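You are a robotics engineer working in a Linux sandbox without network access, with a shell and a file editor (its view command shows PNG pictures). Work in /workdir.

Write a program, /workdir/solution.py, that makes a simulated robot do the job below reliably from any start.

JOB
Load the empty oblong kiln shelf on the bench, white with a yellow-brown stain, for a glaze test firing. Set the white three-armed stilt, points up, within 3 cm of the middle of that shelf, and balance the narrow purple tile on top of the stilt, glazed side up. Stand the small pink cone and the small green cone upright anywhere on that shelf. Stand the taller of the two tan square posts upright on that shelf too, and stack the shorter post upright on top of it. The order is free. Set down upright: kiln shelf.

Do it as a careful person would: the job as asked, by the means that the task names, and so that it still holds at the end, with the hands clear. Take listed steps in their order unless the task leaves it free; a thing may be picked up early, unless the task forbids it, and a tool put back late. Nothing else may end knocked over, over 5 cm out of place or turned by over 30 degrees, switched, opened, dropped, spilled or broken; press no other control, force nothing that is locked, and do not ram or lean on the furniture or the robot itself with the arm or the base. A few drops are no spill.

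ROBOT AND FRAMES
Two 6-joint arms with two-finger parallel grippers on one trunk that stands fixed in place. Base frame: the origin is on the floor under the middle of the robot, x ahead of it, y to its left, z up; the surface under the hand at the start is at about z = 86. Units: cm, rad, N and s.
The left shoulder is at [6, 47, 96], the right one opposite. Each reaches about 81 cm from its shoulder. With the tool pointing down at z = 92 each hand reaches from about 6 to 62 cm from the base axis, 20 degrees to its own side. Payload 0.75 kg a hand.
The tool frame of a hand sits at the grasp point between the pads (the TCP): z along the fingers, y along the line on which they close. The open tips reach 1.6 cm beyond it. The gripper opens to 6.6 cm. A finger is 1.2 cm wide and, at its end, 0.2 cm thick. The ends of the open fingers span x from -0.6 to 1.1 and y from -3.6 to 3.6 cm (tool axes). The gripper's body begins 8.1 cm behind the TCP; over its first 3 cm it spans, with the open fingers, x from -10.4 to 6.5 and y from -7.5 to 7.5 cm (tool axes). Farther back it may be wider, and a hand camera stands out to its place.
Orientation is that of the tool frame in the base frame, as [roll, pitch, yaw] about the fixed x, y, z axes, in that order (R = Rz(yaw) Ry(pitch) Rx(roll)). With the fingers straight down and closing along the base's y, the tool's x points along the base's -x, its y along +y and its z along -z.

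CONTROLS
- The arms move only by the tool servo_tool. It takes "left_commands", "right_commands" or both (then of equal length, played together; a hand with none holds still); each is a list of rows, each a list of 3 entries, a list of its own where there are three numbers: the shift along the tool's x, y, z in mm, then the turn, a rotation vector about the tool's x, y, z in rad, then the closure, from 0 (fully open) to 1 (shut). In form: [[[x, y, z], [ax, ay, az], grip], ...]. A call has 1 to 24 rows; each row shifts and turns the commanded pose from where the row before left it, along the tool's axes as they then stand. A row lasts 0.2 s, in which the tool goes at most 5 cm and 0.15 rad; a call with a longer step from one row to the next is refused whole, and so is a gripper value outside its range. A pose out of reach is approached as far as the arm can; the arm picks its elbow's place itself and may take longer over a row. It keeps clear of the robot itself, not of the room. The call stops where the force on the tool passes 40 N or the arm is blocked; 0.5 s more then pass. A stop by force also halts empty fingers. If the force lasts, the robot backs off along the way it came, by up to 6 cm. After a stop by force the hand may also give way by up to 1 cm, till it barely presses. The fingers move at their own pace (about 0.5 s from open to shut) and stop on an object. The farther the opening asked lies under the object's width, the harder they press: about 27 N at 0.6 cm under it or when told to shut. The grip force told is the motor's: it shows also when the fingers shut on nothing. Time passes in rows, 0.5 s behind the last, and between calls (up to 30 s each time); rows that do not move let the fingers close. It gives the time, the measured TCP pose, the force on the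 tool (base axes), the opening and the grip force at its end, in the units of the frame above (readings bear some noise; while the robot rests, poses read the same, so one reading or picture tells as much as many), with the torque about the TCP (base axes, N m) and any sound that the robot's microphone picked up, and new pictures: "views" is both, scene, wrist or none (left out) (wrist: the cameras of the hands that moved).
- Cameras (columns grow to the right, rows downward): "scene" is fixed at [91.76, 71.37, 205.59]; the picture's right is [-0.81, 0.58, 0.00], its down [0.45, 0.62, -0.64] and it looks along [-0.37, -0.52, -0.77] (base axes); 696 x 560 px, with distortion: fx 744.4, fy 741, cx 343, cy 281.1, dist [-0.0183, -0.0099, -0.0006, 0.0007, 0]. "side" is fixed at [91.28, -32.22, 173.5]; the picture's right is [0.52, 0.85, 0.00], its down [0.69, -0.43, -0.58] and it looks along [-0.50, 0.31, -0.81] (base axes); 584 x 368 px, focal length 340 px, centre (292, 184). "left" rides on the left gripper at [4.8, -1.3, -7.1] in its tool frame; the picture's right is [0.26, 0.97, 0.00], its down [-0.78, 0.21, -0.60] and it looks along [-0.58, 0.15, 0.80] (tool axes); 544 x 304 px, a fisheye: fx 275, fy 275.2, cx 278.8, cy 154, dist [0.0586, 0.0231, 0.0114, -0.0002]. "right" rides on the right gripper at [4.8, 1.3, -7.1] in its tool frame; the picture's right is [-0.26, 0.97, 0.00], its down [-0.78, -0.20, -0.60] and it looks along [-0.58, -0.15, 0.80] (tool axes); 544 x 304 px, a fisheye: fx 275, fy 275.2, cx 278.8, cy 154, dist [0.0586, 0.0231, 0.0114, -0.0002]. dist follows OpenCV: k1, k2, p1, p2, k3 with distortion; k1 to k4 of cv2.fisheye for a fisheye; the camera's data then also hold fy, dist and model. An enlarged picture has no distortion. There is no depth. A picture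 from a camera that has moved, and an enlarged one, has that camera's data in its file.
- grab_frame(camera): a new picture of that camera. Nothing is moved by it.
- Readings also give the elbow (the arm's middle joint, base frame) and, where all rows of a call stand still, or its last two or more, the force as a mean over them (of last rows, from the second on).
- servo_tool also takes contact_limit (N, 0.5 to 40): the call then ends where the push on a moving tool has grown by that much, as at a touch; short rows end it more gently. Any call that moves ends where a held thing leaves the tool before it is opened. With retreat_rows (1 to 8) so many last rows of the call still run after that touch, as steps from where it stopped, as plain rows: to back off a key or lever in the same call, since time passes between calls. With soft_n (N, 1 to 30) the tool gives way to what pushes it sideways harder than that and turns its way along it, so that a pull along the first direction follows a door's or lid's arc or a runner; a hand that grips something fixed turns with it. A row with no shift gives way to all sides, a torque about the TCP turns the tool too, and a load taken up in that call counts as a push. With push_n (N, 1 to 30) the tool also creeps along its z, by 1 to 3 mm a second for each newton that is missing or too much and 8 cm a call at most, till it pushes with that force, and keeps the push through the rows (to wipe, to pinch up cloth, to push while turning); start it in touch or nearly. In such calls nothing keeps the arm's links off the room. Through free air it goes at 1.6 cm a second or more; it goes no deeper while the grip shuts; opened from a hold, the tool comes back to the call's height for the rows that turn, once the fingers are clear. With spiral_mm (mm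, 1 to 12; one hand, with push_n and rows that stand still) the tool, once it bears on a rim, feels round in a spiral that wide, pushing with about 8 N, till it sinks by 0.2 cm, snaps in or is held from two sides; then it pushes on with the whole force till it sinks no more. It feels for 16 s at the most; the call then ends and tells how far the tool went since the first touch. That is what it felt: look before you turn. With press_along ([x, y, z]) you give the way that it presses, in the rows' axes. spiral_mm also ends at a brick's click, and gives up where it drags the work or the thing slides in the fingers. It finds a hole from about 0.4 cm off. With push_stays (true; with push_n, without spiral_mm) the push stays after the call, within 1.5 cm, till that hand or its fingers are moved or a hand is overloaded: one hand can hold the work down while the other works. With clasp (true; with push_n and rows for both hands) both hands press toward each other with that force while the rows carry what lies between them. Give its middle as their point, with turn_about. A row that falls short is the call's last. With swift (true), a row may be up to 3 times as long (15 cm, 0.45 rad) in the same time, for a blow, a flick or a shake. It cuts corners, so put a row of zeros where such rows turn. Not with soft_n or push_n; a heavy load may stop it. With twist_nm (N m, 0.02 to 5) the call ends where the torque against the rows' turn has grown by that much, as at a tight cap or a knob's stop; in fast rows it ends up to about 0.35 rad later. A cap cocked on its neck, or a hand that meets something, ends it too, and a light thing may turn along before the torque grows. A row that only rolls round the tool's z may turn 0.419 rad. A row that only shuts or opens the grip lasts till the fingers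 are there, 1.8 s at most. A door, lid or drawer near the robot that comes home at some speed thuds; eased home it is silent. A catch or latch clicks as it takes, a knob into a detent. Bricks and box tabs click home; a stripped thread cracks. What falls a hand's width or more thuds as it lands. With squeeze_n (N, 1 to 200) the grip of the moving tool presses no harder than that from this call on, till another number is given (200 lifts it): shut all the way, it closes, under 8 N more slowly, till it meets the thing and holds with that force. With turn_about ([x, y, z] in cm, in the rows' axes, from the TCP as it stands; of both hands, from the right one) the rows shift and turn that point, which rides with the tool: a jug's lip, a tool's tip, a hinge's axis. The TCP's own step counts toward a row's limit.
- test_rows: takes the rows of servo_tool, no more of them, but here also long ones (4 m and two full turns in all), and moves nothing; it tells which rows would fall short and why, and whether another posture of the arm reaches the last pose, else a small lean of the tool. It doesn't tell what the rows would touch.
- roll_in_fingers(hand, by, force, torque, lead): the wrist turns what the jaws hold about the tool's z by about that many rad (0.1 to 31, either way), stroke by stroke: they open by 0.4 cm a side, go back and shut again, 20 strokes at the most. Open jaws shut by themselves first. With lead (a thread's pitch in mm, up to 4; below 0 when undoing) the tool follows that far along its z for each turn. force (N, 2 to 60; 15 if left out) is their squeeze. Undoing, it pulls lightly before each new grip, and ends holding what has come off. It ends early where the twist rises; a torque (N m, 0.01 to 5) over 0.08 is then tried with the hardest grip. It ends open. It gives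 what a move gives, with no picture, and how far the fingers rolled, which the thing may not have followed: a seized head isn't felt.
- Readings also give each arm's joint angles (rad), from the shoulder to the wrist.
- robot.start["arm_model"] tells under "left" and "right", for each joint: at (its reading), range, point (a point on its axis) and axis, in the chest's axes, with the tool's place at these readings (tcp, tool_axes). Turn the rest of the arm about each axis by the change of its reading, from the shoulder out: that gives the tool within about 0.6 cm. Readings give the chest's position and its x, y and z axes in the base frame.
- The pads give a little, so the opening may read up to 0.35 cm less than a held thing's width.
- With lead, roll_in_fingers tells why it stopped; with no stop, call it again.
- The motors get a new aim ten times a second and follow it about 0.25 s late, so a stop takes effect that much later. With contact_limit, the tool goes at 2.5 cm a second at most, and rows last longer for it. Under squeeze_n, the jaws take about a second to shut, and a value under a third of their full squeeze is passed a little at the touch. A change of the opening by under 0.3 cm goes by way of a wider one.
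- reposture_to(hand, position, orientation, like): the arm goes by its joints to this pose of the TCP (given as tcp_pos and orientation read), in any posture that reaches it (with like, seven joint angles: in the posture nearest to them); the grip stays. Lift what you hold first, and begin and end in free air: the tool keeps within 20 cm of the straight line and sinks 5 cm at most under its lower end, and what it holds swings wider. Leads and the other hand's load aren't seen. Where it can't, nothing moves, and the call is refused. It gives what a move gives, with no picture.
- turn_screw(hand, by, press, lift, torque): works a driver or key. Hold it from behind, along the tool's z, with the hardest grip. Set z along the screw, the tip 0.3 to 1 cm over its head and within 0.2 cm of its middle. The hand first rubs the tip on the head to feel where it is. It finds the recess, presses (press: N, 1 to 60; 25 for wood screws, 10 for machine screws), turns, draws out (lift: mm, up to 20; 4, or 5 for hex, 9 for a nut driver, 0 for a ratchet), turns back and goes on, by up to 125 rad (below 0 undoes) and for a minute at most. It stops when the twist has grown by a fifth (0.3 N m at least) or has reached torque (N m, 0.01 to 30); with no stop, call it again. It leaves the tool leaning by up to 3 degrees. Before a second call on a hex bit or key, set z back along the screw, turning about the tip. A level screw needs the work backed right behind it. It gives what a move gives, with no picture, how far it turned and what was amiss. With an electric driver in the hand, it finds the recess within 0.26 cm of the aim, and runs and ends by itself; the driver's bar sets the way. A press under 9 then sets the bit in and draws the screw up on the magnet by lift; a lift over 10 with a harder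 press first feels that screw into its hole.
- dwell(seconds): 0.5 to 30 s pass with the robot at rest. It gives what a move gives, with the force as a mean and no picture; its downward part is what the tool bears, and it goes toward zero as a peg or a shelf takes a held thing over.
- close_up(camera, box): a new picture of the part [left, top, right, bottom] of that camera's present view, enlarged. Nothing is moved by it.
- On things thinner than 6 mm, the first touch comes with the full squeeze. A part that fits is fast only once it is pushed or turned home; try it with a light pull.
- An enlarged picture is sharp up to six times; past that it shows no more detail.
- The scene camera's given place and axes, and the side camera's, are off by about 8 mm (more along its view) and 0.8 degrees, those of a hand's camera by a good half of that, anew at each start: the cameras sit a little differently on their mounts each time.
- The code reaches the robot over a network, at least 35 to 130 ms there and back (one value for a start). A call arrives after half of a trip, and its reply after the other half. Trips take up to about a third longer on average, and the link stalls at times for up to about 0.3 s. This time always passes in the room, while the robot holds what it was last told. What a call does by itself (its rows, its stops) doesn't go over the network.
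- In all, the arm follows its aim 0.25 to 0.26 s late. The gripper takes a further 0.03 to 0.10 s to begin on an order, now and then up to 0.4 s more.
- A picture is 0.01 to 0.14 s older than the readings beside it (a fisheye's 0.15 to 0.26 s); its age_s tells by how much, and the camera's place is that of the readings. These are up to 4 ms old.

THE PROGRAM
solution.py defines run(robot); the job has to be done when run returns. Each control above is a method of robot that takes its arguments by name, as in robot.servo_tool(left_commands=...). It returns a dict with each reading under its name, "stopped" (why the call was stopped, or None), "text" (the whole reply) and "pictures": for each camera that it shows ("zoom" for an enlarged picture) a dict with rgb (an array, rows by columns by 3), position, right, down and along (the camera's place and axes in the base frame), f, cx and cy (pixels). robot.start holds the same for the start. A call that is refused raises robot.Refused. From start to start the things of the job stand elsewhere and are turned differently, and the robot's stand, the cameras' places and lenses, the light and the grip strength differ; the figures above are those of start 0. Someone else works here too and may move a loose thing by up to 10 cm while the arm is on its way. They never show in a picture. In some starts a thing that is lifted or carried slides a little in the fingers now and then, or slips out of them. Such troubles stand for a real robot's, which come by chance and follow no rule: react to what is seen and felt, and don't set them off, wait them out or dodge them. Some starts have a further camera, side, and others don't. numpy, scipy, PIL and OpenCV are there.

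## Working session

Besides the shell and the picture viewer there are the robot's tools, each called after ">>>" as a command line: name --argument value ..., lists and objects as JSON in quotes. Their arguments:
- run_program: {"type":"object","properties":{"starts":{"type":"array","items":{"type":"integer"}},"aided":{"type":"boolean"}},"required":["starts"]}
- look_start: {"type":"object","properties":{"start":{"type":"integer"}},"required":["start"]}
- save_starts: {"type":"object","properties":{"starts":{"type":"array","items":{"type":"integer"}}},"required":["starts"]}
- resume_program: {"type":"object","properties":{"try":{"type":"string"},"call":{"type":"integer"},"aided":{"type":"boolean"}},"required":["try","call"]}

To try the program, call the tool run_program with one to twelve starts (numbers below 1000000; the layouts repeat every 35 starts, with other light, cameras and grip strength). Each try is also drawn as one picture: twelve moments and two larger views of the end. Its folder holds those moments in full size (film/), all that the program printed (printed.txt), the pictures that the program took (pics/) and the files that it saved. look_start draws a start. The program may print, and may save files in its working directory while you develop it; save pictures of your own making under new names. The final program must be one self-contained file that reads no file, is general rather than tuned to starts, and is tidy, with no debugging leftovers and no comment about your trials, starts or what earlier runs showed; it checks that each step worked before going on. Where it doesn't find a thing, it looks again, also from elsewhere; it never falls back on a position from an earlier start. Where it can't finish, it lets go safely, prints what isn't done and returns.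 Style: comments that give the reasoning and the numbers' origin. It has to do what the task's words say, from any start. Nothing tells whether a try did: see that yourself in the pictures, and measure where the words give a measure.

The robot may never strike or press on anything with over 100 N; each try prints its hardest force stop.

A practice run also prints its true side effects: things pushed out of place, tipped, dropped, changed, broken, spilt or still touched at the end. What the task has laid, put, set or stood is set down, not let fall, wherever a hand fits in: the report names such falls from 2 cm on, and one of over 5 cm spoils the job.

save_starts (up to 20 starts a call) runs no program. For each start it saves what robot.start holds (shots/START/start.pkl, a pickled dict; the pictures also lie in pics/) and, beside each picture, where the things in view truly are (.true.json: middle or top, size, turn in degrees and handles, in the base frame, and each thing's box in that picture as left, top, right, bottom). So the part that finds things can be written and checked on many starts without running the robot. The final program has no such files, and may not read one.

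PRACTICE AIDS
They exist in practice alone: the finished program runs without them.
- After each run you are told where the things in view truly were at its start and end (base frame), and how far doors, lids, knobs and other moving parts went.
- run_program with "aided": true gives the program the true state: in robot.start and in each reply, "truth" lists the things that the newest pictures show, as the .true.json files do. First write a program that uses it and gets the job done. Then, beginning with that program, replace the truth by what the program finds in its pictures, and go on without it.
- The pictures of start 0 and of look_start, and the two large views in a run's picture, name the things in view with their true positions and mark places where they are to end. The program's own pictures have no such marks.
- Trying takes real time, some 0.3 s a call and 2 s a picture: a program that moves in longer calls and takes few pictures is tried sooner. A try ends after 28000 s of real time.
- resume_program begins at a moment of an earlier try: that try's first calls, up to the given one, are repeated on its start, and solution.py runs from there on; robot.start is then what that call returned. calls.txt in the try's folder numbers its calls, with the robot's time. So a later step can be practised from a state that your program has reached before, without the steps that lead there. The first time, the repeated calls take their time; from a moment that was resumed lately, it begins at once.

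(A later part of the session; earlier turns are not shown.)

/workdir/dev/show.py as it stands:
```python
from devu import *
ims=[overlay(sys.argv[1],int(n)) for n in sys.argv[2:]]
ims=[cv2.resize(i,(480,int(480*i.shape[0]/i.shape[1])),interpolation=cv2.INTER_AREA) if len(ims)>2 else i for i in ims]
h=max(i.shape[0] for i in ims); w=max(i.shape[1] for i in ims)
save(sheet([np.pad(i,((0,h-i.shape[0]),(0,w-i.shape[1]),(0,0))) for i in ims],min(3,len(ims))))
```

>>> run_program --starts '[1444,1481,1518,1555,1592,1629,1666,1703,1740,1777,1814,1851]' --aided true

```text
start 1444: the program ran to its end; ended at 627 s after 287 calls; force stops 0; side effects: none; picture: runs/015_start1444/film.png
truly, at the start (base frame, cm): kiln stilt middle [37.1, -12.3, 87.2], turned -5.0 degrees; half kiln shelf top [74.0, -15.9, 88.2], turned 64.0 degrees; liner tile middle [33.4, -29.3, 86.5], turned -23.0 degrees; firing cone middle [28.5, -18.6, 87.1], turned -53.0 degrees; guard cone middle [29.9, -43.9, 87.1], turned 8.0 degrees; kiln post middle [36.6, -0.1, 91.1], turned -47.0 degrees; short kiln post middle [35.4, 13.3, 88.5], turned 43.0 degrees; firing cone tip middle [28.5, -18.7, 89.5], turned to 0.0 degrees (shut 0.0, open 95.0); guard cone tip middle [30.0, -43.8, 89.5], turned to 0.0 degrees (shut 0.0, open 95.0)
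truly, at the end (base frame, cm): kiln stilt middle [72.8, -16.7, 89.4], turned -136.0 degrees; half kiln shelf top [74.0, -15.9, 88.2], turned 64.0 degrees; liner tile middle [73.0, -15.8, 89.9], turned -164.0 degrees; firing cone middle [59.3, -30.1, 89.3], turned -74.0 degrees; guard cone middle [72.1, -36.2, 89.3], turned -72.0 degrees; kiln post middle [67.8, -28.3, 93.3], turned -74.0 degrees; short kiln post middle [68.0, -28.3, 100.9], turned 16.0 degrees
truly, parts that move: firing cone tip turns from 0 (shut) to 95 (open) degrees: 0 at the start, 0 to 0 on the way, 0 at the end; guard cone tip turns from 0 (shut) to 95 (open) degrees: 0 at the start, 0 to 0 on the way, 0 at the end; kitchen scale tare button slides from 0 (shut) to 2 (open) mm: -0 at the start, -0 to -0 on the way, -0 at the end; second kiln isolator lever turns from -40 (shut) to 40 (open) degrees: 40 at the start, 40 to 40 on the way, 40 at the end
Looking again, as the short post is not where it was.
The shelf is loaded.
sim 626 real 938 cpu 142 calls 287 pics 66

start 1481: the program ran to its end; ended at 585 s after 279 calls; force stops 0; side effects: none; picture: runs/015_start1481/film.png
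truly, at the start (base frame, cm): kiln stilt middle [40.0, -2.7, 87.2], turned -9.0 degrees; half kiln shelf top [70.6, -10.2, 88.2], turned 106.0 degrees; liner tile middle [46.0, -26.3, 86.5], turned 83.0 degrees; firing cone middle [31.1, -19.4, 87.1], turned -50.0 degrees; guard cone middle [45.4, -45.9, 87.1], turned -141.0 degrees; kiln post middle [32.2, 14.2, 91.1], turned -45.0 degrees; short kiln post middle [42.5, 24.2, 88.5], turned -119.0 degrees; firing cone tip middle [31.2, -19.5, 89.5], turned to 0.0 degrees (shut 0.0, open 95.0); guard cone tip middle [45.3, -45.9, 89.5], turned to 0.0 degrees (shut 0.0, open 95.0)
truly, at the end (base frame, cm): kiln stilt middle [70.0, -11.0, 89.4], turned -15.0 degrees; half kiln shelf top [70.6, -10.2, 88.2], turned 106.0 degrees; liner tile middle [69.2, -10.3, 89.9], turned 16.0 degrees; firing cone middle [68.6, -28.8, 89.3], turned 16.0 degrees; guard cone middle [58.4, 0.7, 89.3], turned -42.0 degrees; kiln post middle [61.6, 9.0, 93.3], turned 61.0 degrees; short kiln post middle [61.5, 8.9, 100.9], turned 151.0 degrees; kitchen scale tare button middle [54.4, 69.5, 87.9], slid to -0.0 (shut 0.0, open 0.2)
truly, parts that move: firing cone tip turns from 0 (shut) to 95 (open) degrees: 0 at the start, 0 to 0 on the way, 0 at the end; guard cone tip turns from 0 (shut) to 95 (open) degrees: 0 at the start, 0 to 0 on the way, 0 at the end; kitchen scale tare button slides from 0 (shut) to 2 (open) mm: -0 at the start, -0 to -0 on the way, -0 at the end
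The shelf is loaded.
sim 585 real 863 cpu 121 calls 279 pics 64

start 1518: the program ran to its end; ended at 514 s after 232 calls; force stops 0; side effects: none; picture: runs/015_start1518/film.png
truly, at the start (base frame, cm): kiln stilt middle [42.9, 21.5, 87.2], turned -95.0 degrees; half kiln shelf top [62.2, 24.9, 88.2], turned 95.0 degrees; liner tile middle [34.3, 11.4, 86.5], turned -34.0 degrees; firing cone middle [29.5, -0.7, 87.1], turned -125.0 degrees; guard cone middle [31.4, -21.8, 87.1], turned 128.0 degrees; kiln post middle [29.6, 34.9, 91.1], turned -174.0 degrees; short kiln post middle [32.6, 42.2, 88.5], turned -118.0 degrees; guard cone tip middle [31.4, -21.7, 89.5], turned to 0.0 degrees (shut 0.0, open 95.0); half kiln shelf middle [62.2, 24.9, 87.1], turned 95.0 degrees
truly, at the end (base frame, cm): kiln stilt middle [62.6, 24.4, 89.4], turned -60.0 degrees; half kiln shelf top [62.2, 24.9, 88.2], turned 95.0 degrees; liner tile middle [62.5, 25.5, 89.9], turned -29.0 degrees; firing cone middle [53.9, 41.8, 89.3], turned 2.0 degrees; guard cone middle [55.2, 3.1, 89.3], turned -134.0 degrees; kiln post middle [62.4, 42.3, 93.3], turned -89.0 degrees; short kiln post middle [62.5, 42.4, 100.9], turned -88.0 degrees
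truly, parts that move: guard cone tip turns from 0 (shut) to 95 (open) degrees: 0 at the start, 0 to 0 on the way, 0 at the end; kitchen scale tare button slides from 0 (shut) to 2 (open) mm: -0 at the start, -0 to -0 on the way, -0 at the end; firing cone tip turns from 0 (shut) to 95 (open) degrees: 0 at the start, 0 to 0 on the way, 0 at the end
The shelf is loaded.
sim 513 real 883 cpu 140 calls 232 pics 57

start 1555: the program ran to its end; ended at 629 s after 299 calls; force stops 0; side effects: none; picture: runs/015_start1555/film.png
truly, at the start (base frame, cm): kiln stilt middle [25.9, 16.9, 87.2], turned 12.0 degrees; half kiln shelf top [68.3, 4.6, 88.2], turned 95.0 degrees; liner tile middle [30.9, 1.2, 86.5], turned 8.0 degrees; firing cone middle [32.7, -11.8, 87.1], turned 24.0 degrees; guard cone middle [32.9, -28.0, 87.1], turned 114.0 degrees; kiln post middle [47.4, 27.6, 91.1], turned 123.0 degrees; short kiln post middle [30.5, 31.0, 88.5], turned 160.0 degrees; firing cone tip middle [32.8, -11.7, 89.5], turned to 0.0 degrees (shut 0.0, open 95.0); guard cone tip middle [32.8, -27.9, 89.5], turned to 0.0 degrees (shut 0.0, open 95.0)
truly, at the end (base frame, cm): kiln stilt middle [66.7, 5.7, 89.4], turned 135.0 degrees; half kiln shelf top [68.3, 4.6, 88.2], turned 95.0 degrees; liner tile middle [66.9, 4.8, 89.9], turned -15.0 degrees; firing cone middle [61.5, -16.9, 89.3], turned 30.0 degrees; guard cone middle [61.1, -8.2, 89.3], turned -167.0 degrees; kiln post middle [57.8, 24.6, 93.3], turned 163.0 degrees; short kiln post middle [57.7, 24.5, 100.9], turned 161.0 degrees
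truly, parts that move: firing cone tip turns from 0 (shut) to 95 (open) degrees: 0 at the start, 0 to 0 on the way, 0 at the end; guard cone tip turns from 0 (shut) to 95 (open) degrees: 0 at the start, 0 to 0 on the way, 0 at the end; kitchen scale tare button slides from 0 (shut) to 2 (open) mm: -0 at the start, -0 to -0 on the way, -0 at the end
Looking again, as the left hand's camera can't tell where it is.
Looking again, as the stilt is not where it was.
Looking again, as stopped in row 10 (left hand): the held thing left the tool; the commanded pose is now the measured one.
The shelf is loaded.
sim 629 real 915 cpu 138 calls 299 pics 71

start 1592: the program ran to its end; ended at 765 s after 343 calls; force stops 1, the hardest at 40 N; side effects: none; picture: runs/015_start1592/film.png
truly, at the start (base frame, cm): kiln stilt middle [37.7, 6.0, 87.2], turned -131.0 degrees; half kiln shelf top [65.0, 18.0, 88.2], turned -109.0 degrees; liner tile middle [40.8, -9.4, 86.5], turned -99.0 degrees; firing cone middle [29.6, -1.7, 87.1], turned 94.0 degrees; guard cone middle [44.8, -27.1, 87.1], turned 13.0 degrees; kiln post middle [31.7, 18.7, 91.1], turned 79.0 degrees; short kiln post middle [40.0, 34.7, 88.5], turned -161.0 degrees; firing cone tip middle [29.6, -1.6, 89.5], turned to 0.0 degrees (shut 0.0, open 95.0); guard cone tip middle [44.9, -27.1, 89.5], turned to 0.0 degrees (shut 0.0, open 95.0); half kiln shelf middle [65.0, 18.0, 87.1], turned -109.0 degrees
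truly, at the end (base frame, cm): kiln stilt middle [65.3, 17.9, 89.4], turned -44.0 degrees; half kiln shelf top [65.0, 18.0, 88.2], turned -109.0 degrees; liner tile middle [64.8, 19.0, 89.9], turned -14.0 degrees; firing cone middle [53.4, 5.4, 89.3], turned 134.0 degrees; guard cone middle [61.5, -3.0, 89.3], turned 135.0 degrees; kiln post middle [63.4, 35.1, 93.3], turned 163.0 degrees; short kiln post middle [63.3, 35.2, 100.9], turned -103.0 degrees; kitchen scale tare button middle [54.4, 69.5, 87.9], slid to -0.0 (shut 0.0, open 0.2)
truly, parts that move: firing cone tip turns from 0 (shut) to 95 (open) degrees: 0 at the start, 0 to 0 on the way, 0 at the end; guard cone tip turns from 0 (shut) to 95 (open) degrees: 0 at the start, 0 to 0 on the way, 0 at the end; kitchen scale tare button slides from 0 (shut) to 2 (open) mm: -0 at the start, -0 to -0 on the way, -0 at the end
Looking again, as the pink cone is not where it was.
Looking again, as the pink cone is not where it was.
Looking again, as the stilt is not where it was.
Looking again, as stopped in row 1 (left hand): the force on the tool passed its limit at 40 N (the readings are from after the stop); the commanded pose is now the measured one.
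Looking again, as the stilt is not where it was.
Looking again, as the short post is not where it was.
The shelf is loaded.
sim 765 real 1042 cpu 183 calls 343 pics 79

start 1629: the program ran to its end; ended at 495 s after 234 calls; force stops 0; side effects: none; picture: runs/015_start1629/film.png
truly, at the start (base frame, cm): kiln stilt middle [34.9, 24.3, 87.2], turned 59.0 degrees; half kiln shelf top [59.4, 25.3, 88.2], turned -87.0 degrees; liner tile middle [40.1, 2.0, 86.5], turned -83.0 degrees; firing cone middle [25.1, 15.6, 87.1], turned 167.0 degrees; guard cone middle [37.0, -12.4, 87.1], turned 82.0 degrees; kiln post middle [39.0, 36.8, 91.1], turned 169.0 degrees; short kiln post middle [36.6, 47.1, 88.5], turned 81.0 degrees; firing cone tip middle [25.0, 15.6, 89.5], turned to 0.0 degrees (shut 0.0, open 95.0); guard cone tip middle [37.1, -12.3, 89.5], turned to 0.0 degrees (shut 0.0, open 95.0)
truly, at the end (base frame, cm): kiln stilt middle [59.5, 25.6, 89.4], turned 30.0 degrees; half kiln shelf top [59.4, 25.3, 88.2], turned -87.0 degrees; liner tile middle [58.8, 24.8, 89.9], turned 1.0 degrees; firing cone middle [51.7, 42.4, 89.3], turned 166.0 degrees; guard cone middle [56.9, 5.8, 89.3], turned 151.0 degrees; kiln post middle [60.2, 44.4, 93.3], turned 180.0 degrees; short kiln post middle [60.1, 44.4, 100.9], turned 91.0 degrees
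truly, parts that move: firing cone tip turns from 0 (shut) to 95 (open) degrees: 0 at the start, 0 to 0 on the way, 0 at the end; guard cone tip turns from 0 (shut) to 95 (open) degrees: 0 at the start, 0 to 0 on the way, 0 at the end
Looking again, as the stilt is not where it was.
The shelf is loaded.
sim 494 real 855 cpu 130 calls 234 pics 59

start 1666: the program ran to its end; ended at 484 s after 247 calls; force stops 0; side effects: none; picture: runs/015_start1666/film.png
truly, at the start (base frame, cm): kiln stilt middle [35.3, 26.0, 87.2], turned 128.0 degrees; half kiln shelf top [63.8, 21.6, 88.2], turned 74.0 degrees; liner tile middle [31.8, 8.7, 86.5], turned 133.0 degrees; firing cone middle [24.6, -9.1, 87.1], turned 26.0 degrees; guard cone middle [46.9, -17.2, 87.1], turned 28.0 degrees; kiln post middle [29.2, 37.8, 91.1], turned -20.0 degrees; short kiln post middle [36.2, 47.7, 88.5], turned -85.0 degrees; guard cone tip middle [47.0, -17.1, 89.5], turned to 0.0 degrees (shut 0.0, open 95.0)
truly, at the end (base frame, cm): kiln stilt middle [64.4, 21.9, 89.4], turned 15.0 degrees; half kiln shelf top [63.8, 21.6, 88.2], turned 74.0 degrees; liner tile middle [63.6, 21.2, 89.9], turned 166.0 degrees; firing cone middle [51.4, 5.2, 89.3], turned 52.0 degrees; guard cone middle [58.5, 1.9, 89.3], turned 134.0 degrees; kiln post middle [59.9, 39.2, 93.3], turned -15.0 degrees; short kiln post middle [59.8, 39.2, 100.9], turned -104.0 degrees
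truly, parts that move: guard cone tip turns from 0 (shut) to 95 (open) degrees: 0 at the start, 0 to 0 on the way, 0 at the end; firing cone tip turns from 0 (shut) to 95 (open) degrees: 0 at the start, 0 to 0 on the way, 0 at the end
The shelf is loaded.
sim 484 real 814 cpu 113 calls 247 pics 62

start 1703: the program ran to its end; ended at 465 s after 228 calls; force stops 0; side effects: none; picture: runs/015_start1703/film.png
truly, at the start (base frame, cm): kiln stilt middle [39.8, -6.4, 87.2], turned -97.0 degrees; half kiln shelf top [63.7, -13.8, 88.2], turned 87.0 degrees; liner tile middle [35.6, -14.0, 86.5], turned 172.0 degrees; firing cone middle [25.6, -42.4, 87.1], turned -137.0 degrees; guard cone middle [39.8, -49.6, 87.1], turned 180.0 degrees; kiln post middle [31.2, 3.3, 91.1], turned -80.0 degrees; short kiln post middle [40.2, 19.0, 88.5], turned -156.0 degrees; firing cone tip middle [25.5, -42.5, 89.5], turned to 0.0 degrees (shut 0.0, open 95.0); guard cone tip middle [39.7, -49.6, 89.5], turned to 0.0 degrees (shut 0.0, open 95.0); square tile middle [57.0, 57.0, 86.5], turned -96.0 degrees; kitchen scale tare button middle [54.4, 69.5, 87.9], slid to -0.0 (shut 0.0, open 0.2)
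truly, at the end (base frame, cm): kiln stilt middle [63.1, -14.2, 89.4], turned -135.0 degrees; half kiln shelf top [63.7, -13.8, 88.2], turned 87.0 degrees; liner tile middle [63.3, -13.4, 89.9], turned -165.0 degrees; firing cone middle [55.8, -32.7, 89.3], turned -168.0 degrees; guard cone middle [69.5, -31.7, 89.3], turned 104.0 degrees; kiln post middle [56.4, 7.7, 93.3], turned -45.0 degrees; short kiln post middle [56.5, 8.0, 100.9], turned 135.0 degrees; kitchen scale tare button middle [54.4, 69.5, 87.9], slid to -0.0 (shut 0.0, open 0.2)
truly, parts that move: firing cone tip turns from 0 (shut) to 95 (open) degrees: 0 at the start, 0 to 0 on the way, 0 at the end; guard cone tip turns from 0 (shut) to 95 (open) degrees: 0 at the start, 0 to 0 on the way, 0 at the end; kitchen scale tare button slides from 0 (shut) to 2 (open) mm: -0 at the start, -0 to -0 on the way, -0 at the end
The shelf is loaded.
sim 464 real 803 cpu 118 calls 228 pics 62

start 1740: the program ran to its end; ended at 479 s after 238 calls; force stops 0; side effects: none; picture: runs/015_start1740/film.png
truly, at the start (base frame, cm): kiln stilt middle [32.0, -6.4, 87.2], turned 128.0 degrees; half kiln shelf top [63.4, -22.2, 88.2], turned 74.0 degrees; liner tile middle [31.2, -18.9, 86.5], turned 29.0 degrees; firing cone middle [34.4, -29.5, 87.1], turned 93.0 degrees; guard cone middle [25.9, -39.4, 87.1], turned 77.0 degrees; kiln post middle [43.4, 14.7, 91.1], turned 158.0 degrees; short kiln post middle [25.7, 19.2, 88.5], turned 38.0 degrees; firing cone tip middle [34.4, -29.4, 89.5], turned to 0.0 degrees (shut 0.0, open 95.0); guard cone tip middle [25.9, -39.3, 89.5], turned to 0.0 degrees (shut 0.0, open 95.0); half kiln shelf middle [63.4, -22.2, 87.1],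 turned 74.0 degrees
truly, at the end (base frame, cm): kiln stilt middle [63.6, -21.5, 89.4], turned 61.0 degrees; half kiln shelf top [63.4, -22.2, 88.2], turned 74.0 degrees; liner tile middle [63.7, -22.5, 89.9], turned 31.0 degrees; firing cone middle [51.9, -37.0, 89.3], turned 14.0 degrees; guard cone middle [64.9, -42.7, 89.3], turned 1.0 degrees; kiln post middle [60.7, -6.7, 93.3], turned 136.0 degrees; short kiln post middle [60.9, -6.5, 100.9], turned 45.0 degrees
truly, parts that move: firing cone tip turns from 0 (shut) to 95 (open) degrees: 0 at the start, 0 to 0 on the way, 0 at the end; guard cone tip turns from 0 (shut) to 95 (open) degrees: 0 at the start, 0 to 0 on the way, 0 at the end; kitchen scale tare button slides from 0 (shut) to 2 (open) mm: -0 at the start, -0 to -0 on the way, -0 at the end
The shelf is loaded.
sim 479 real 773 cpu 106 calls 238 pics 59

start 1777: the program ran to its end; ended at 500 s after 237 calls; force stops 0; side effects: none; picture: runs/015_start1777/film.png
truly, at the start (base frame, cm): kiln stilt middle [31.3, 2.1, 87.2], turned -99.0 degrees; half kiln shelf top [61.9, -11.9, 88.2], turned 67.0 degrees; liner tile middle [31.1, -15.9, 86.5], turned -82.0 degrees; firing cone middle [25.2, -12.9, 87.1], turned 50.0 degrees; guard cone middle [34.9, -39.0, 87.1], turned 55.0 degrees; kiln post middle [25.6, 13.4, 91.1], turned -71.0 degrees; short kiln post middle [34.6, 27.5, 88.5], turned 69.0 degrees; firing cone tip middle [25.3, -12.8, 89.5], turned to 0.0 degrees (shut 0.0, open 95.0); guard cone tip middle [34.9, -38.9, 89.5], turned to 0.0 degrees (shut 0.0, open 95.0); half kiln shelf middle [61.9, -11.9, 87.1], turned 67.0 degrees
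truly, at the end (base frame, cm): kiln stilt middle [60.7, -12.6, 89.4], turned -134.0 degrees; half kiln shelf top [61.9, -11.9, 88.2], turned 67.0 degrees; liner tile middle [60.9, -11.6, 89.9], turned -164.0 degrees; firing cone middle [48.7, -25.2, 89.3], turned 30.0 degrees; guard cone middle [58.5, -33.3, 89.3], turned 15.0 degrees; kiln post middle [62.0, 10.7, 93.3], turned -120.0 degrees; short kiln post middle [61.7, 10.8, 100.9], turned -30.0 degrees; kitchen scale tare button middle [54.4, 69.5, 87.9], slid to -0.0 (shut 0.0, open 0.2)
truly, parts that move: firing cone tip turns from 0 (shut) to 95 (open) degrees: 0 at the start, 0 to 0 on the way, 0 at the end; guard cone tip turns from 0 (shut) to 95 (open) degrees: 0 at the start, 0 to 0 on the way, 0 at the end; kitchen scale tare button slides from 0 (shut) to 2 (open) mm: -0 at the start, -0 to -0 on the way, -0 at the end
Looking again, as the short post is not where it was.
The shelf is loaded.
sim 500 real 837 cpu 121 calls 237 pics 59

start 1814: the program ran to its end; ended at 618 s after 306 calls; force stops 1, the hardest at 40 N; side effects: none; picture: runs/015_start1814/film.png
truly, at the start (base frame, cm): kiln stilt middle [29.2, 22.8, 87.2], turned 179.0 degrees; half kiln shelf top [70.6, 6.7, 88.2], turned 92.0 degrees; liner tile middle [38.8, -0.1, 86.5], turned -64.0 degrees; firing cone middle [30.0, -18.5, 87.1], turned 83.0 degrees; guard cone middle [40.9, -25.1, 87.1], turned 108.0 degrees; kiln post middle [49.8, 23.8, 91.1], turned 163.0 degrees; short kiln post middle [36.3, 39.4, 88.5], turned -17.0 degrees; firing cone tip middle [30.0, -18.4, 89.5], turned to 0.0 degrees (shut 0.0, open 95.0); guard cone tip middle [40.9, -25.0, 89.5], turned to 0.0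 degrees (shut 0.0, open 95.0)
truly, at the end (base frame, cm): kiln stilt middle [68.9, 6.9, 89.4], turned -106.0 degrees; half kiln shelf top [70.6, 6.7, 88.2], turned 92.0 degrees; liner tile middle [69.1, 7.1, 89.9], turned -17.0 degrees; firing cone middle [62.6, -14.6, 89.3], turned 120.0 degrees; guard cone middle [62.8, -5.7, 89.3], turned -166.0 degrees; kiln post middle [61.1, 27.2, 93.3], turned 164.0 degrees; short kiln post middle [61.1, 27.2, 100.9], turned -105.0 degrees; kitchen scale tare button middle [54.4, 69.5, 87.9], slid to -0.0 (shut 0.0, open 0.2)
truly, parts that move: firing cone tip turns from 0 (shut) to 95 (open) degrees: 0 at the start, 0 to 0 on the way, 0 at the end; guard cone tip turns from 0 (shut) to 95 (open) degrees: 0 at the start, 0 to 0 on the way, 0 at the end; kitchen scale tare button slides from 0 (shut) to 2 (open) mm: -0 at the start, -0 to -0 on the way, -0 at the end
Looking again, as stopped in row 1 (left hand): the force on the tool passed its limit at 40 N (the readings are from after the stop); the commanded pose is now the measured one.
The shelf is loaded.
sim 618 real 907 cpu 137 calls 306 pics 67

start 1851: the program ran to its end; ended at 496 s after 239 calls; force stops 0; side effects: none; picture: runs/015_start1851/film.png
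truly, at the start (base frame, cm): kiln stilt middle [34.8, 20.0, 87.2], turned 23.0 degrees; half kiln shelf top [65.5, 13.6, 88.2], turned -115.0 degrees; liner tile middle [34.5, 10.4, 86.5], turned 4.0 degrees; firing cone middle [36.2, 4.7, 87.1], turned 41.0 degrees; guard cone middle [34.8, -20.9, 87.1], turned -103.0 degrees; kiln post middle [28.5, 29.8, 91.1], turned 34.0 degrees; short kiln post middle [30.7, 47.5, 88.5], turned -97.0 degrees; firing cone tip middle [36.3, 4.8, 89.5], turned to 0.0 degrees (shut 0.0, open 95.0); guard cone tip middle [34.8, -21.0, 89.5], turned to 0.0 degrees (shut 0.0, open 95.0)
truly, at the end (base frame, cm): kiln stilt middle [64.0, 14.0, 89.4], turned 164.0 degrees; half kiln shelf top [65.5, 13.6, 88.2], turned -115.0 degrees; liner tile middle [64.9, 14.5, 89.9], turned -48.0 degrees; firing cone middle [51.2, -0.8, 89.3], turned 46.0 degrees; guard cone middle [59.8, -7.1, 89.3], turned -136.0 degrees; kiln post middle [64.3, 31.6, 93.3], turned 74.0 degrees; short kiln post middle [64.5, 31.8, 100.9], turned 168.0 degrees
truly, parts that move: firing cone tip turns from 0 (shut) to 95 (open) degrees: 0 at the start, 0 to 0 on the way, 0 at the end; guard cone tip turns from 0 (shut) to 95 (open) degrees: 0 at the start, 0 to 0 on the way, 0 at the end; kitchen scale tare button slides from 0 (shut) to 2 (open) mm: -0 at the start, -0 to -0 on the way, -0 at the end
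Looking again, as the tile is not where it was.
The shelf is loaded.
sim 496 real 809 cpu 120 calls 239 pics 60
```

```bash
cd /workdir; for s in 1592 1814; do echo == $s; n=$(grep -n "force on the tool passed" runs/015_start$s/log.txt | head -1 | cut -d: -f1); sed -n "$((n-16)),$((n+12))p" runs/015_start$s/log.txt | cut -c1-210; done
```

```text
== 1592
 184.9    check stilt False q0.17 s1.00 [0. 0. 0.] [0. 0. 0.] LOST
 184.9 TROUBLE the stilt is not where it was c74
 190.6   move left [37.02  7.16 95.  ] first [ 0.13  0.07 -0.01] miss [ 0.13  0.07 -0.01] 0.4 deg calls 1 lead [0. 0. 0. 0. 0. 0.]
 201.4   scene v017 c79
 201.4   scene v018 c80 [38.29  6.89 88.  ]
 201.4    check stilt True q0.94 s1.00 [0. 0. 0.] [0. 0. 0.] 
 201.4 PLAN stilt 4.7 1s left (38.29 6.89 86.00 y109) -> (65.15 18.46 88.20 y90) lean 35 at [-1.05 -1.82  0.48] c80
 201.4   gap 3.6 -> 3.58 c80
 213.3   look left v019 c85 was off [ 0.11 -0.03  0.14] [-0.04  0.08  0.02] deg sd 0.01 
 213.3    check stilt True q0.95 s1.00 [ 0.   -0.01  0.  ] [ 0.   -0.   -0.15] 
 213.3   move left [38.66  6.81 91.98] first None miss [-0.05 -0.1  -0.  ] 0.4 deg calls 0 lead [0. 0. 0. 0. 0. 0.]
 218.2   move left [39.83  6.58 88.19] first [ 0.18 -0.07  0.21] miss [-0.07  0.   -0.18] 0.4 deg calls 2 lead [-2. -1.  2. -6. -8.  2.]
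 219.0   look left v020 c89 was off [ 0.01  0.01 -0.01] [0.03 0.03 0.1 ] deg sd 0.02 
 219.0    check stilt True q0.78 s1.00 [0.03 0.   0.  ] [ 0.   -0.    0.34] 
 227.2   move left [40.39  6.5  86.48] first [ 0.02  0.23 -0.89] miss [-0.01  0.25 -0.88] 0.9 deg calls 5 lead [-11.  15.   1.   9.  -4.   8.]
 228.1       TRUTH stilt [37.8  6.  87.2] y-128.0 t0 foot 86.0
 228.1   CALL 95 servo_tool stopped in row 1 (left hand): the force on the tool passed its limit at 40 N (the readings are from after the stop); the commanded pose is now the measured one | stops so far: 1, the
 228.1 TROUBLE stopped in row 1 (left hand): the force on the tool passed its limit at 40 N (the readings are from after the stop); the commanded pose is now the measured one c95
 229.4   gap 3.3200000000000003 -> 3.3 c96
 233.0   move left [38.42  6.99 94.38] first [-0.19  0.03 -0.69] miss [-0.19  0.03 -0.69] 0.8 deg calls 1 lead [-6.  8.  0.  4. -2.  4.]
 233.8   sync left c98 [  0. -22.  -6.  -8.  -1.  -0.]
 244.2   scene v021 c102
 244.2   scene v022 c103 [38.33  6.88 88.  ]
 244.2    check stilt True q0.95 s1.00 [0. 0. 0.] [0. 0. 0.] 
 244.2 PLAN stilt 5.2 1s left (38.33 6.88 86.00 y109) -> (65.15 18.46 88.20 y75) lean 46 at [-1.35 -2.34  0.55] c103
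 247.2   gap 3.6 -> 3.63 c104
 257.7   look left v023 c109 was off [-0.17  0.   -0.22] [ 0.11 -0.18 -0.08] deg sd 0.01 
 257.7    check stilt True q0.89 s1.00 [ 0.07 -0.03  0.  ] [ 0.   -0.    2.88] 
 261.0   move left [38.76  6.8  92.05] first [ 0.02 -0.02  0.17] miss [ 0.02 -0.02  0.17] 0.3 deg calls 1 lead [-0.  0.  0.  0. -0.  0.]
== 1814
  54.2   look left v003 c28 was off [ 0.02 -0.07  0.21] [-0.07  0.01  0.09] deg sd 0.02 
  63.4   gap 6.6 -> 6.58 c30
  70.3   look right v004 c34 was off [ 1.53  1.11 -0.3 ] [-3.3   0.78  1.35] deg sd 0.02 
  75.2   look right v005 c37 was off [-0.07  0.02 -0.05] [0.07 0.1  0.14] deg sd 0.02 
  80.3   look right v006 c40 was off [0.02 0.07 0.16] [-0.08 -0.1  -0.02] deg sd 0.02 
  90.0   scene v007 c43
  90.0 PLAN stilt 6.7 1s left (30.67 24.65 86.00 y59) -> (71.02 9.27 88.20 y15) lean 50 at [-1.35  2.34  0.57] c43
  93.3   gap 3.6 -> 3.57 c44
 100.6   look left v008 c48 was off [-0.02  0.22 -0.13] [ 0.03 -0.06 -0.03] deg sd 0.01 
 100.6    check stilt True q0.96 s1.00 [ 0.04 -0.02  0.  ] [ 0.   -0.    0.44] 
 103.2   move left [25.45 24.64 92.07] first None miss [0.01 0.08 0.07] 0.4 deg calls 1 lead [0. 0. 0. 0. 0. 0.]
 105.6   move left [27.25 24.64 88.2 ] first [-0.03  0.08  0.12] miss [-0.03  0.08  0.12] 0.4 deg calls 1 lead [0. 0. 0. 0. 0. 0.]
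 106.3   look left v009 c52 was off [0.04 0.02 0.02] [-0.13  0.03 -0.16] deg sd 0.03 
 106.3    check stilt True q0.92 s0.75 [0.04 0.02 0.  ] [ 0.   -0.   -0.23] 
 113.7   move left [28.05 24.67 86.57] first [ 0.12  0.21 -0.1 ] miss [ 0.05  0.22 -0.09] 0.8 deg calls 5 lead [-15.   4.   3.  15.   0.  -3.]
 114.5       TRUTH stilt [29.3 22.7 87.2] y-179.0 t0 foot 86.0
 114.5   CALL 58 servo_tool stopped in row 1 (left hand): the force on the tool passed its limit at 40 N (the readings are from after the stop); the commanded pose is now the measured one | stops so far: 1, the
 114.5 TROUBLE stopped in row 1 (left hand): the force on the tool passed its limit at 40 N (the readings are from after the stop); the commanded pose is now the measured one c58
 115.8   gap 4.16 -> 4.14 c59
 119.4   move left [24.76 24.66 93.73] first [-0.03  0.11 -0.11] miss [-0.03  0.11 -0.11] 0.9 deg calls 1 lead [-8.  2.  2.  8.  0. -1.]
 120.2   sync left c61 [-1. -9. -5. -5.  0. -6.]
 134.3   scene v010 c66
 134.3 PLAN stilt 9.8 5s left (30.75 24.65 86.00 y60) -> (70.19 9.47 88.20 y135) lean 50 at [2.1  0.   0.57] c66
 140.8   gap 3.6 -> 3.64 c67
 150.6   look left v011 c71 was off [0.07 0.11 0.04] [ 0.11 -0.35  0.01] deg sd 0.02 
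 150.6    check stilt True q0.86 s1.00 [-0.01 -0.06  0.  ] [-0.   -0.    1.54] 
 153.3   move left [32.99 28.67 92.07] first [0.02 0.02 0.07] miss [0.02 0.02 0.07] 0.3 deg calls 1 lead [-0.  0.  0.  0.  0. -0.]
 155.7   move left [32.12 27.09 88.2 ] first [ 0.06 -0.03  0.07] miss [ 0.06 -0.03  0.07] 0.4 deg calls 1 lead [-0.  0.  0.  0.  0. -0.]
 156.5   look left v012 c75 was off [0.02 0.   0.01] [ 0.19  0.12 -0.39] deg sd 0.02 
```

```bash
cd /workdir && sed -n 1,75p runs/015_start1555/log.txt | cut -c1-190
```

```text
   0.0       TRUTH stilt [25.9 16.9 87.2] y12.0 t0 foot 86.0
   0.0       TRUTH tile [30.9  1.2 86.5] y8.0 t0 foot 86.0
   0.0       TRUTH pink cone [ 32.7 -11.8  87.1] y24.0 t0 foot 86.0
   0.0       TRUTH green cone [ 32.9 -28.   87.1] y114.0 t0 foot 86.0
   0.0       TRUTH tall post [47.4 27.6 91.1] y123.0 t0 foot 86.0
   0.0       TRUTH short post [30.5 31.  88.5] y160.0 t0 foot 86.0
   0.9   sync left c1 [ -1. -17.  -3.   1.  -2.  -0.]
  10.6   sync right c5 [ -1. -22. -11.   2.   7.  -1.]
  20.6    search tall post (48.51 27.60 86.00 y34) 0.4s
  20.6    search short post (31.52 30.70 86.00 y71) 0.3s
  20.6    search stilt (26.56 16.40 86.00 y13) 1.0s
  20.6    search tile (32.47 0.90 86.00 y9) 0.8s
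  20.6    search pink cone (34.47 -12.08 86.00 y26) 1.3s
  20.6    search green cone (34.97 -28.36 86.00 y115) 0.7s
  20.6 map 12s shelf (69.85 5.00 86.00 y96) tall post(48.51 27.60 86.00 y34) short post(31.52 30.70 86.00 y71) stilt(26.56 16.40 86.00 y13) tile(32.47 0.90 86.00 y9) pink cone(34.47 -12.08 8
  20.6   gap 6.6 -> 6.63 c18
  39.1       TRUTH shelf [68.3  4.6 87.1] y95.0 t0 foot 86.0
  39.9   look left v001 c22 NOT LOCATED NO MOUNT
  45.2   look left v002 c25 NOT LOCATED NO MOUNT
  50.6   look left v003 c28 NOT LOCATED NO MOUNT
  56.3   look left v004 c31 NOT LOCATED NO MOUNT
  62.9   look left v005 c34 NOT LOCATED NO MOUNT
  69.5   look left v006 c37 NOT LOCATED NO MOUNT
  74.9   look left v007 c40 was off [ 1.83 -0.04  0.15] [ 1.97 -0.4  -1.32] deg sd 0.02 
  74.9 TROUBLE the left hand's camera can't tell where it is c40
  85.8   gap 6.6 -> 6.63 c43
  92.8   look left v008 c47 was off [0.02 0.28 0.02] [ 0.61  0.08 -0.13] deg sd 0.02 
  98.1   look left v009 c50 was off [-0.12 -0.2   0.11] [-0.92 -0.39 -0.49] deg sd 0.02 
 110.5   gap 6.6 -> 6.58 c53
 117.4   look right v010 c57 was off [ 2.22 -0.73 -0.07] [-1.52  1.65  0.56] deg sd 0.02 
 122.5   look right v011 c60 was off [-0.3   0.04  0.02] [ 0.7  -0.16  0.29] deg sd 0.02 
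 127.8   look right v012 c63 was off [ 0.   -0.23  0.08] [-0.21 -0.11 -0.03] deg sd 0.02 
 137.3   scene v013 c66
 137.3   scene v014 c67 [26.56 16.4  88.  ]
 137.3    check stilt True q0.91 s1.00 [0. 0. 0.] [0. 0. 0.] 
 137.3 PLAN stilt 6.6 1s left (26.56 16.40 86.00 y13) -> (69.22 5.50 88.20 y135) lean 46 at [2.1  0.   0.55] c67
 141.1   gap 3.6 -> 3.61 c68
 154.1       TRUTH stilt [30.8 15.8 87.2] y15.0 t0 foot 86.0
 154.8   look left v015 c74 was off [ 0.15  0.24 -0.31] [ 0.29 -0.74  0.36] deg sd 0.08 
 154.8    search stilt (31.51 15.35 86.00 y17) 1.9s
 154.8    check stilt True q0.00 s0.99 [ 4.95 -1.05  0.  ] [-0.    0.    3.78] 
 154.8 TROUBLE the stilt is not where it was c74
 161.3   move left [33.63 18.22 98.51] first [0.11 0.   0.22] miss [0.11 0.   0.22] 0.3 deg calls 1 lead [0. 0. 0. 0. 0. 0.]
 173.5   scene v016 c79
 173.5 PLAN stilt 6.7 1s left (31.51 15.35 86.00 y17) -> (69.22 5.50 88.20 y135) lean 46 at [2.7  0.   0.55] c79
 173.5   gap 3.6 -> 3.61 c79
 189.2   look left v017 c85 was off [-0.09 -0.08  0.02] [ 0.83 -0.92 -0.68] deg sd 0.02 
 189.2    check stilt True q0.92 s0.99 [-0.04 -0.06  0.  ] [-0.    0.   -0.87] 
 189.2   move left [36.3  16.68 92.05] first None miss [0.22 0.2  0.16] 0.9 deg calls 0 lead [0. 0. 0. 0. 0. 0.]
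 192.7   move left [34.74 16.23 88.2 ] first [ 0.03 -0.01  0.22] miss [ 0.03 -0.01  0.22] 0.5 deg calls 1 lead [0. 0. 0. 0. 0. 0.]
 193.4   look left v018 c88 was off [-0.05 -0.05  0.11] [-0.02 -0.27 -0.15] deg sd 0.01 
 193.4    check stilt True q0.88 s0.75 [-0.06 -0.02  0.  ] [-0.    0.    0.26] 
 196.8   move left [34.   16.02 86.55] first [ 0.12 -0.01  0.03] miss [ 0.12 -0.01  0.03] 0.6 deg calls 1 lead [0. 0. 0. 0. 0. 0.]
 198.1       TRUTH stilt [30.8 15.5 87.2] y17.0 t1 foot 86.0
 198.1   gap 0 -> 1.1 c90
 200.3       TRUTH stilt [30.6 15.7 89.4] y16.0 t1 foot 88.1
 200.3   move left [33.88 16.03 88.82] first [0.13 0.08 0.2 ] miss [0.13 0.08 0.2 ] 0.4 deg calls 1 lead [0. 0. 0. 0. 0. 0.]
 201.1   look left v019 c93 was off [-0.04 -0.05 -0.01] [ 0.19 -0.4  -0.06] deg sd 0.01 
 201.1    in hand q0.00 s0.00 u0.00 [ 0.  0. -0.] [0. 0. 0.] gap 1.1 (31.12 15.05 88.24 y16)
 201.1  replan stilt 4.6 1s left False -> (69.22 5.50 88.20 y135) lean 47 at [2.59 0.04 0.52] c93
 207.6       TRUTH stilt [41.   6.3 91.4] y56.0 t1 foot 90.1
 211.8       TRUTH stilt [52.8  3.3 91.4] y95.0 t2 foot 90.1
 216.2       TRUTH stilt [66.8  6.5 91.1] y135.0 t2 foot 89.8
 216.2   follow left 11.0 miss [ 0.12 -0.07  0.28] q [ 0.51  0.87  0.88  0.38  0.62 -0.44]
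 217.0   look left v020 c98 was off [ 0.06  0.66 -0.34] [0.47 0.9  0.04] deg sd 0.04 
 217.0    in hand q0.00 s0.00 u0.00 [ 0.  0. -0.] [0. 0. 0.] gap 1.09 (69.07 6.13 89.93 y135 t0.8)
 219.8       TRUTH stilt [66.8  5.8 91.6] y135.0 t2 foot 90.3
 219.8   move left [67.36  7.3  91.02] first [0.11 0.06 0.2 ] miss [0.11 0.06 0.2 ] 0.4 deg calls 1 lead [0. 0. 0. 0. 0. 0.]
 222.0       TRUTH stilt [66.8  5.7 89.9] y135.0 t2 foot 88.6
 222.0   move left [67.36  7.3  89.22] first [0.1  0.12 0.1 ] miss [0.1  0.12 0.1 ] 0.5 deg calls 1 lead [0. 0. 0. 0. 0. 0.]
 223.9       TRUTH stilt [66.7  5.7 89.5] y135.0 t2 foot 88.2
 223.9   move left [67.36  7.3  88.66] first [ 0.11  0.09 -0.02] miss [ 0.11  0.09 -0.02] 0.5 deg calls 1 lead [0. 0. 0. 0. 0. 0.]
 225.4   gap 3.6 -> 3.59 c102
 228.4   move left [65.7   8.79 94.12] first [-0.04 -0.02  0.02] miss [-0.04 -0.02  0.02] 0.4 deg calls 1 lead [0. 0. 0. 0. 0. 0.]
 229.2   look left v021 c105 was off [-0.09  0.16  0.07] [ 0.18  0.5  -0.  ] deg sd 0.02 
```

```bash
cd /workdir/dev && OMP_NUM_THREADS=1 python show.py 015_start1555 1 2 4 7 19 20; cp v.png v1.png; sed -n 14,45p ../runs/015_start1592/log.txt | cut -c1-170; n=$(grep -n "held thing left" ../runs/015_start1555/log.txt | head -1 | cut -d: -f1); sed -n "$((n-8)),$((n+14))p" ../runs/015_start1555/log.txt | cut -c1-200
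```

```text
  20.7    search pink cone (29.67 -1.34 86.00 y95) 1.7s
  20.7    search green cone (45.00 -26.76 86.00 y14) 0.7s
  20.7 map 12s shelf (65.15 18.46 86.00 y71) tall post(31.74 19.12 86.00 y80) short post(40.02 35.18 86.00 y19) stilt(38.19 6.93 86.00 y110) tile(41.00 -9.04 86.00 y81) p
  20.7   gap 6.6 -> 6.6 c18
  40.7   look left v001 c22 was off [-0.61  1.43  1.5 ] [-2.84  3.94 -1.51] deg sd 0.02 
  45.9   look left v002 c25 was off [-0.42 -0.72 -0.21] [ 0.73 -0.38 -0.79] deg sd 0.02 
  50.9   look left v003 c28 was off [ 0.13  1.39 -0.33] [-0.16  0.08  0.16] deg sd 0.03 
  60.0   gap 6.6 -> 6.59 c30
  67.0   look right v004 c34 was off [-0.24  0.49  0.36] [ 3.74  2.9  -0.5 ] deg sd 0.02 
  72.1   look right v005 c37 was off [0.06 0.14 0.03] [-0.19 -0.06  0.09] deg sd 0.02 
  77.2   look right v006 c40 was off [ 0.02 -0.47 -0.09] [-0.27 -0.12 -0.1 ] deg sd 0.02 
  87.0   scene v007 c43
  87.0   scene v008 c44 [38.19  6.93 88.  ]
  87.0    check stilt True q0.93 s1.00 [0. 0. 0.] [0. 0. 0.] 
  87.0 PLAN stilt 3.9 1s left (38.19 6.93 86.00 y110) -> (65.15 18.46 88.20 y-135) lean 41 at [-1.05  1.82  0.51] c44
  90.3   gap 3.6 -> 3.58 c45
 100.5   look left v009 c49 NOT LOCATED 
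 100.5    search pink cone False 10.6s
 100.5    check pink cone False q0.02 s0.48 [0. 0. 0.] [0. 0. 0.] LOST
 100.5 TROUBLE the pink cone is not where it was c49
 115.6   move left [40.07  8.87 98.73] first [ 0.01  0.02 -0.24] miss [ 0.01  0.02 -0.24] 0.3 deg calls 1 lead [0. 0. 0. 0. 0. 0.]
 126.0   scene v010 c54
 126.0   scene v011 c55 [29.67 -1.34 88.  ]
 126.0    check pink cone True q0.96 s1.00 [0. 0. 0.] [0. 0. 0.] 
 126.0 PLAN stilt 4.6 1s left (38.19 6.93 86.00 y110) -> (65.15 18.46 88.20 y180) lean 50 at [-1.05  1.82  0.57] c55
 126.0   gap 3.6 -> 3.58 c55
 138.0   look left v012 c59 NOT LOCATED 
 138.0    search pink cone (27.52 -1.57 86.00 y96) 12.8s
 138.0    check pink cone True q0.36 s0.64 [-2.16 -0.23 -0.  ] [0.   0.   0.91] 
 138.0 TROUBLE the pink cone is not where it was c59
 155.4   move left [40.81  9.79 98.92] first [ 0.09 -0.03  0.15] miss [ 0.09 -0.03  0.15] 0.2 deg calls 1 lead [0. 0. 0. 0. 0. 0.]
 166.1   scene v013 c64
 265.2       TRUTH tile [30.9  1.4 86.6] y9.0 t1 foot 86.0
 265.2   gap 0 -> 1.83 c122
 267.4       TRUTH tile [31.   1.4 88.6] y9.0 t1 foot 88.1
 267.4   move left [27.76  0.22 88.8 ] first [-0.13 -0.13  0.24] miss [-0.13 -0.13  0.24] 0.3 deg calls 1 lead [-1. -2.  1.  0. -0. -0.]
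 268.2   look left v025 c125 was off [-0.    0.02 -0.  ] [ 0.01 -0.01  0.11] deg sd 0.02 
 268.2    in hand q0.96 s0.37 u0.76 [-0.06 -0.09  0.17] [ 0.06 -0.23 -1.12] gap 1.83 (32.66 1.08 88.17 y10 t0.9)
 268.2  replan tile 3.8 0s left False -> (68.58 5.13 89.37 y-14) lean 46 at [-4.97  0.13  0.57] c125
 272.5       TRUTH tile [32.9  0.  86.5] y10.0 t0 foot 86.0
 272.5   CALL 126 servo_tool stopped in row 10 (left hand): the held thing left the tool; the commanded pose is now the measured one | stopped in row 10 (left hand): the held thing left the tool; the 
 272.5 TROUBLE stopped in row 10 (left hand): the held thing left the tool; the commanded pose is now the measured one c126
 273.7 TROUBLE the tile has slipped out c127
 275.0   gap 1.6 -> 1.59 c128
 282.1   move left [34.33 -3.87 94.77] first [ 0.07 -0.03 -2.39] miss [-0.05  0.01 -1.14] 1.2 deg calls 4 lead [-2. 15.  1.  9. -5. -5.]
 282.9   sync left c133 [ -0. -23.  -9.  -6.  -1.   1.]
 295.0   scene v026 c137
 295.0   scene v027 c138 [42.26 -3.48 88.  ]
 295.0    search tile (34.51 -0.25 86.00 y11) 0.5s
 295.0    check tile True q0.00 s1.00 [-7.76  3.23 -0.  ] [ 0.   -0.    7.32] 
 295.0 PLAN tile 7.1 0s left (34.51 -0.25 86.00 y11) -> (68.58 5.13 89.37 y-14) lean 41 at [-4.8   0.    0.51] c138
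 298.2   gap 4.3 -> 4.3 c139
 309.0   look left v028 c144 was off [-0.02  0.01  0.05] [-0.14  0.03 -0.11] deg sd 0.02 
 309.0    check pink cone True q0.99 s0.86 [0.04 0.01 0.  ] [-0.   -0.    0.22] 
 309.0    check tile True q0.95 s1.00 [ 0.04  0.06 -0.  ] [ 0.   -0.    0.07] 
```

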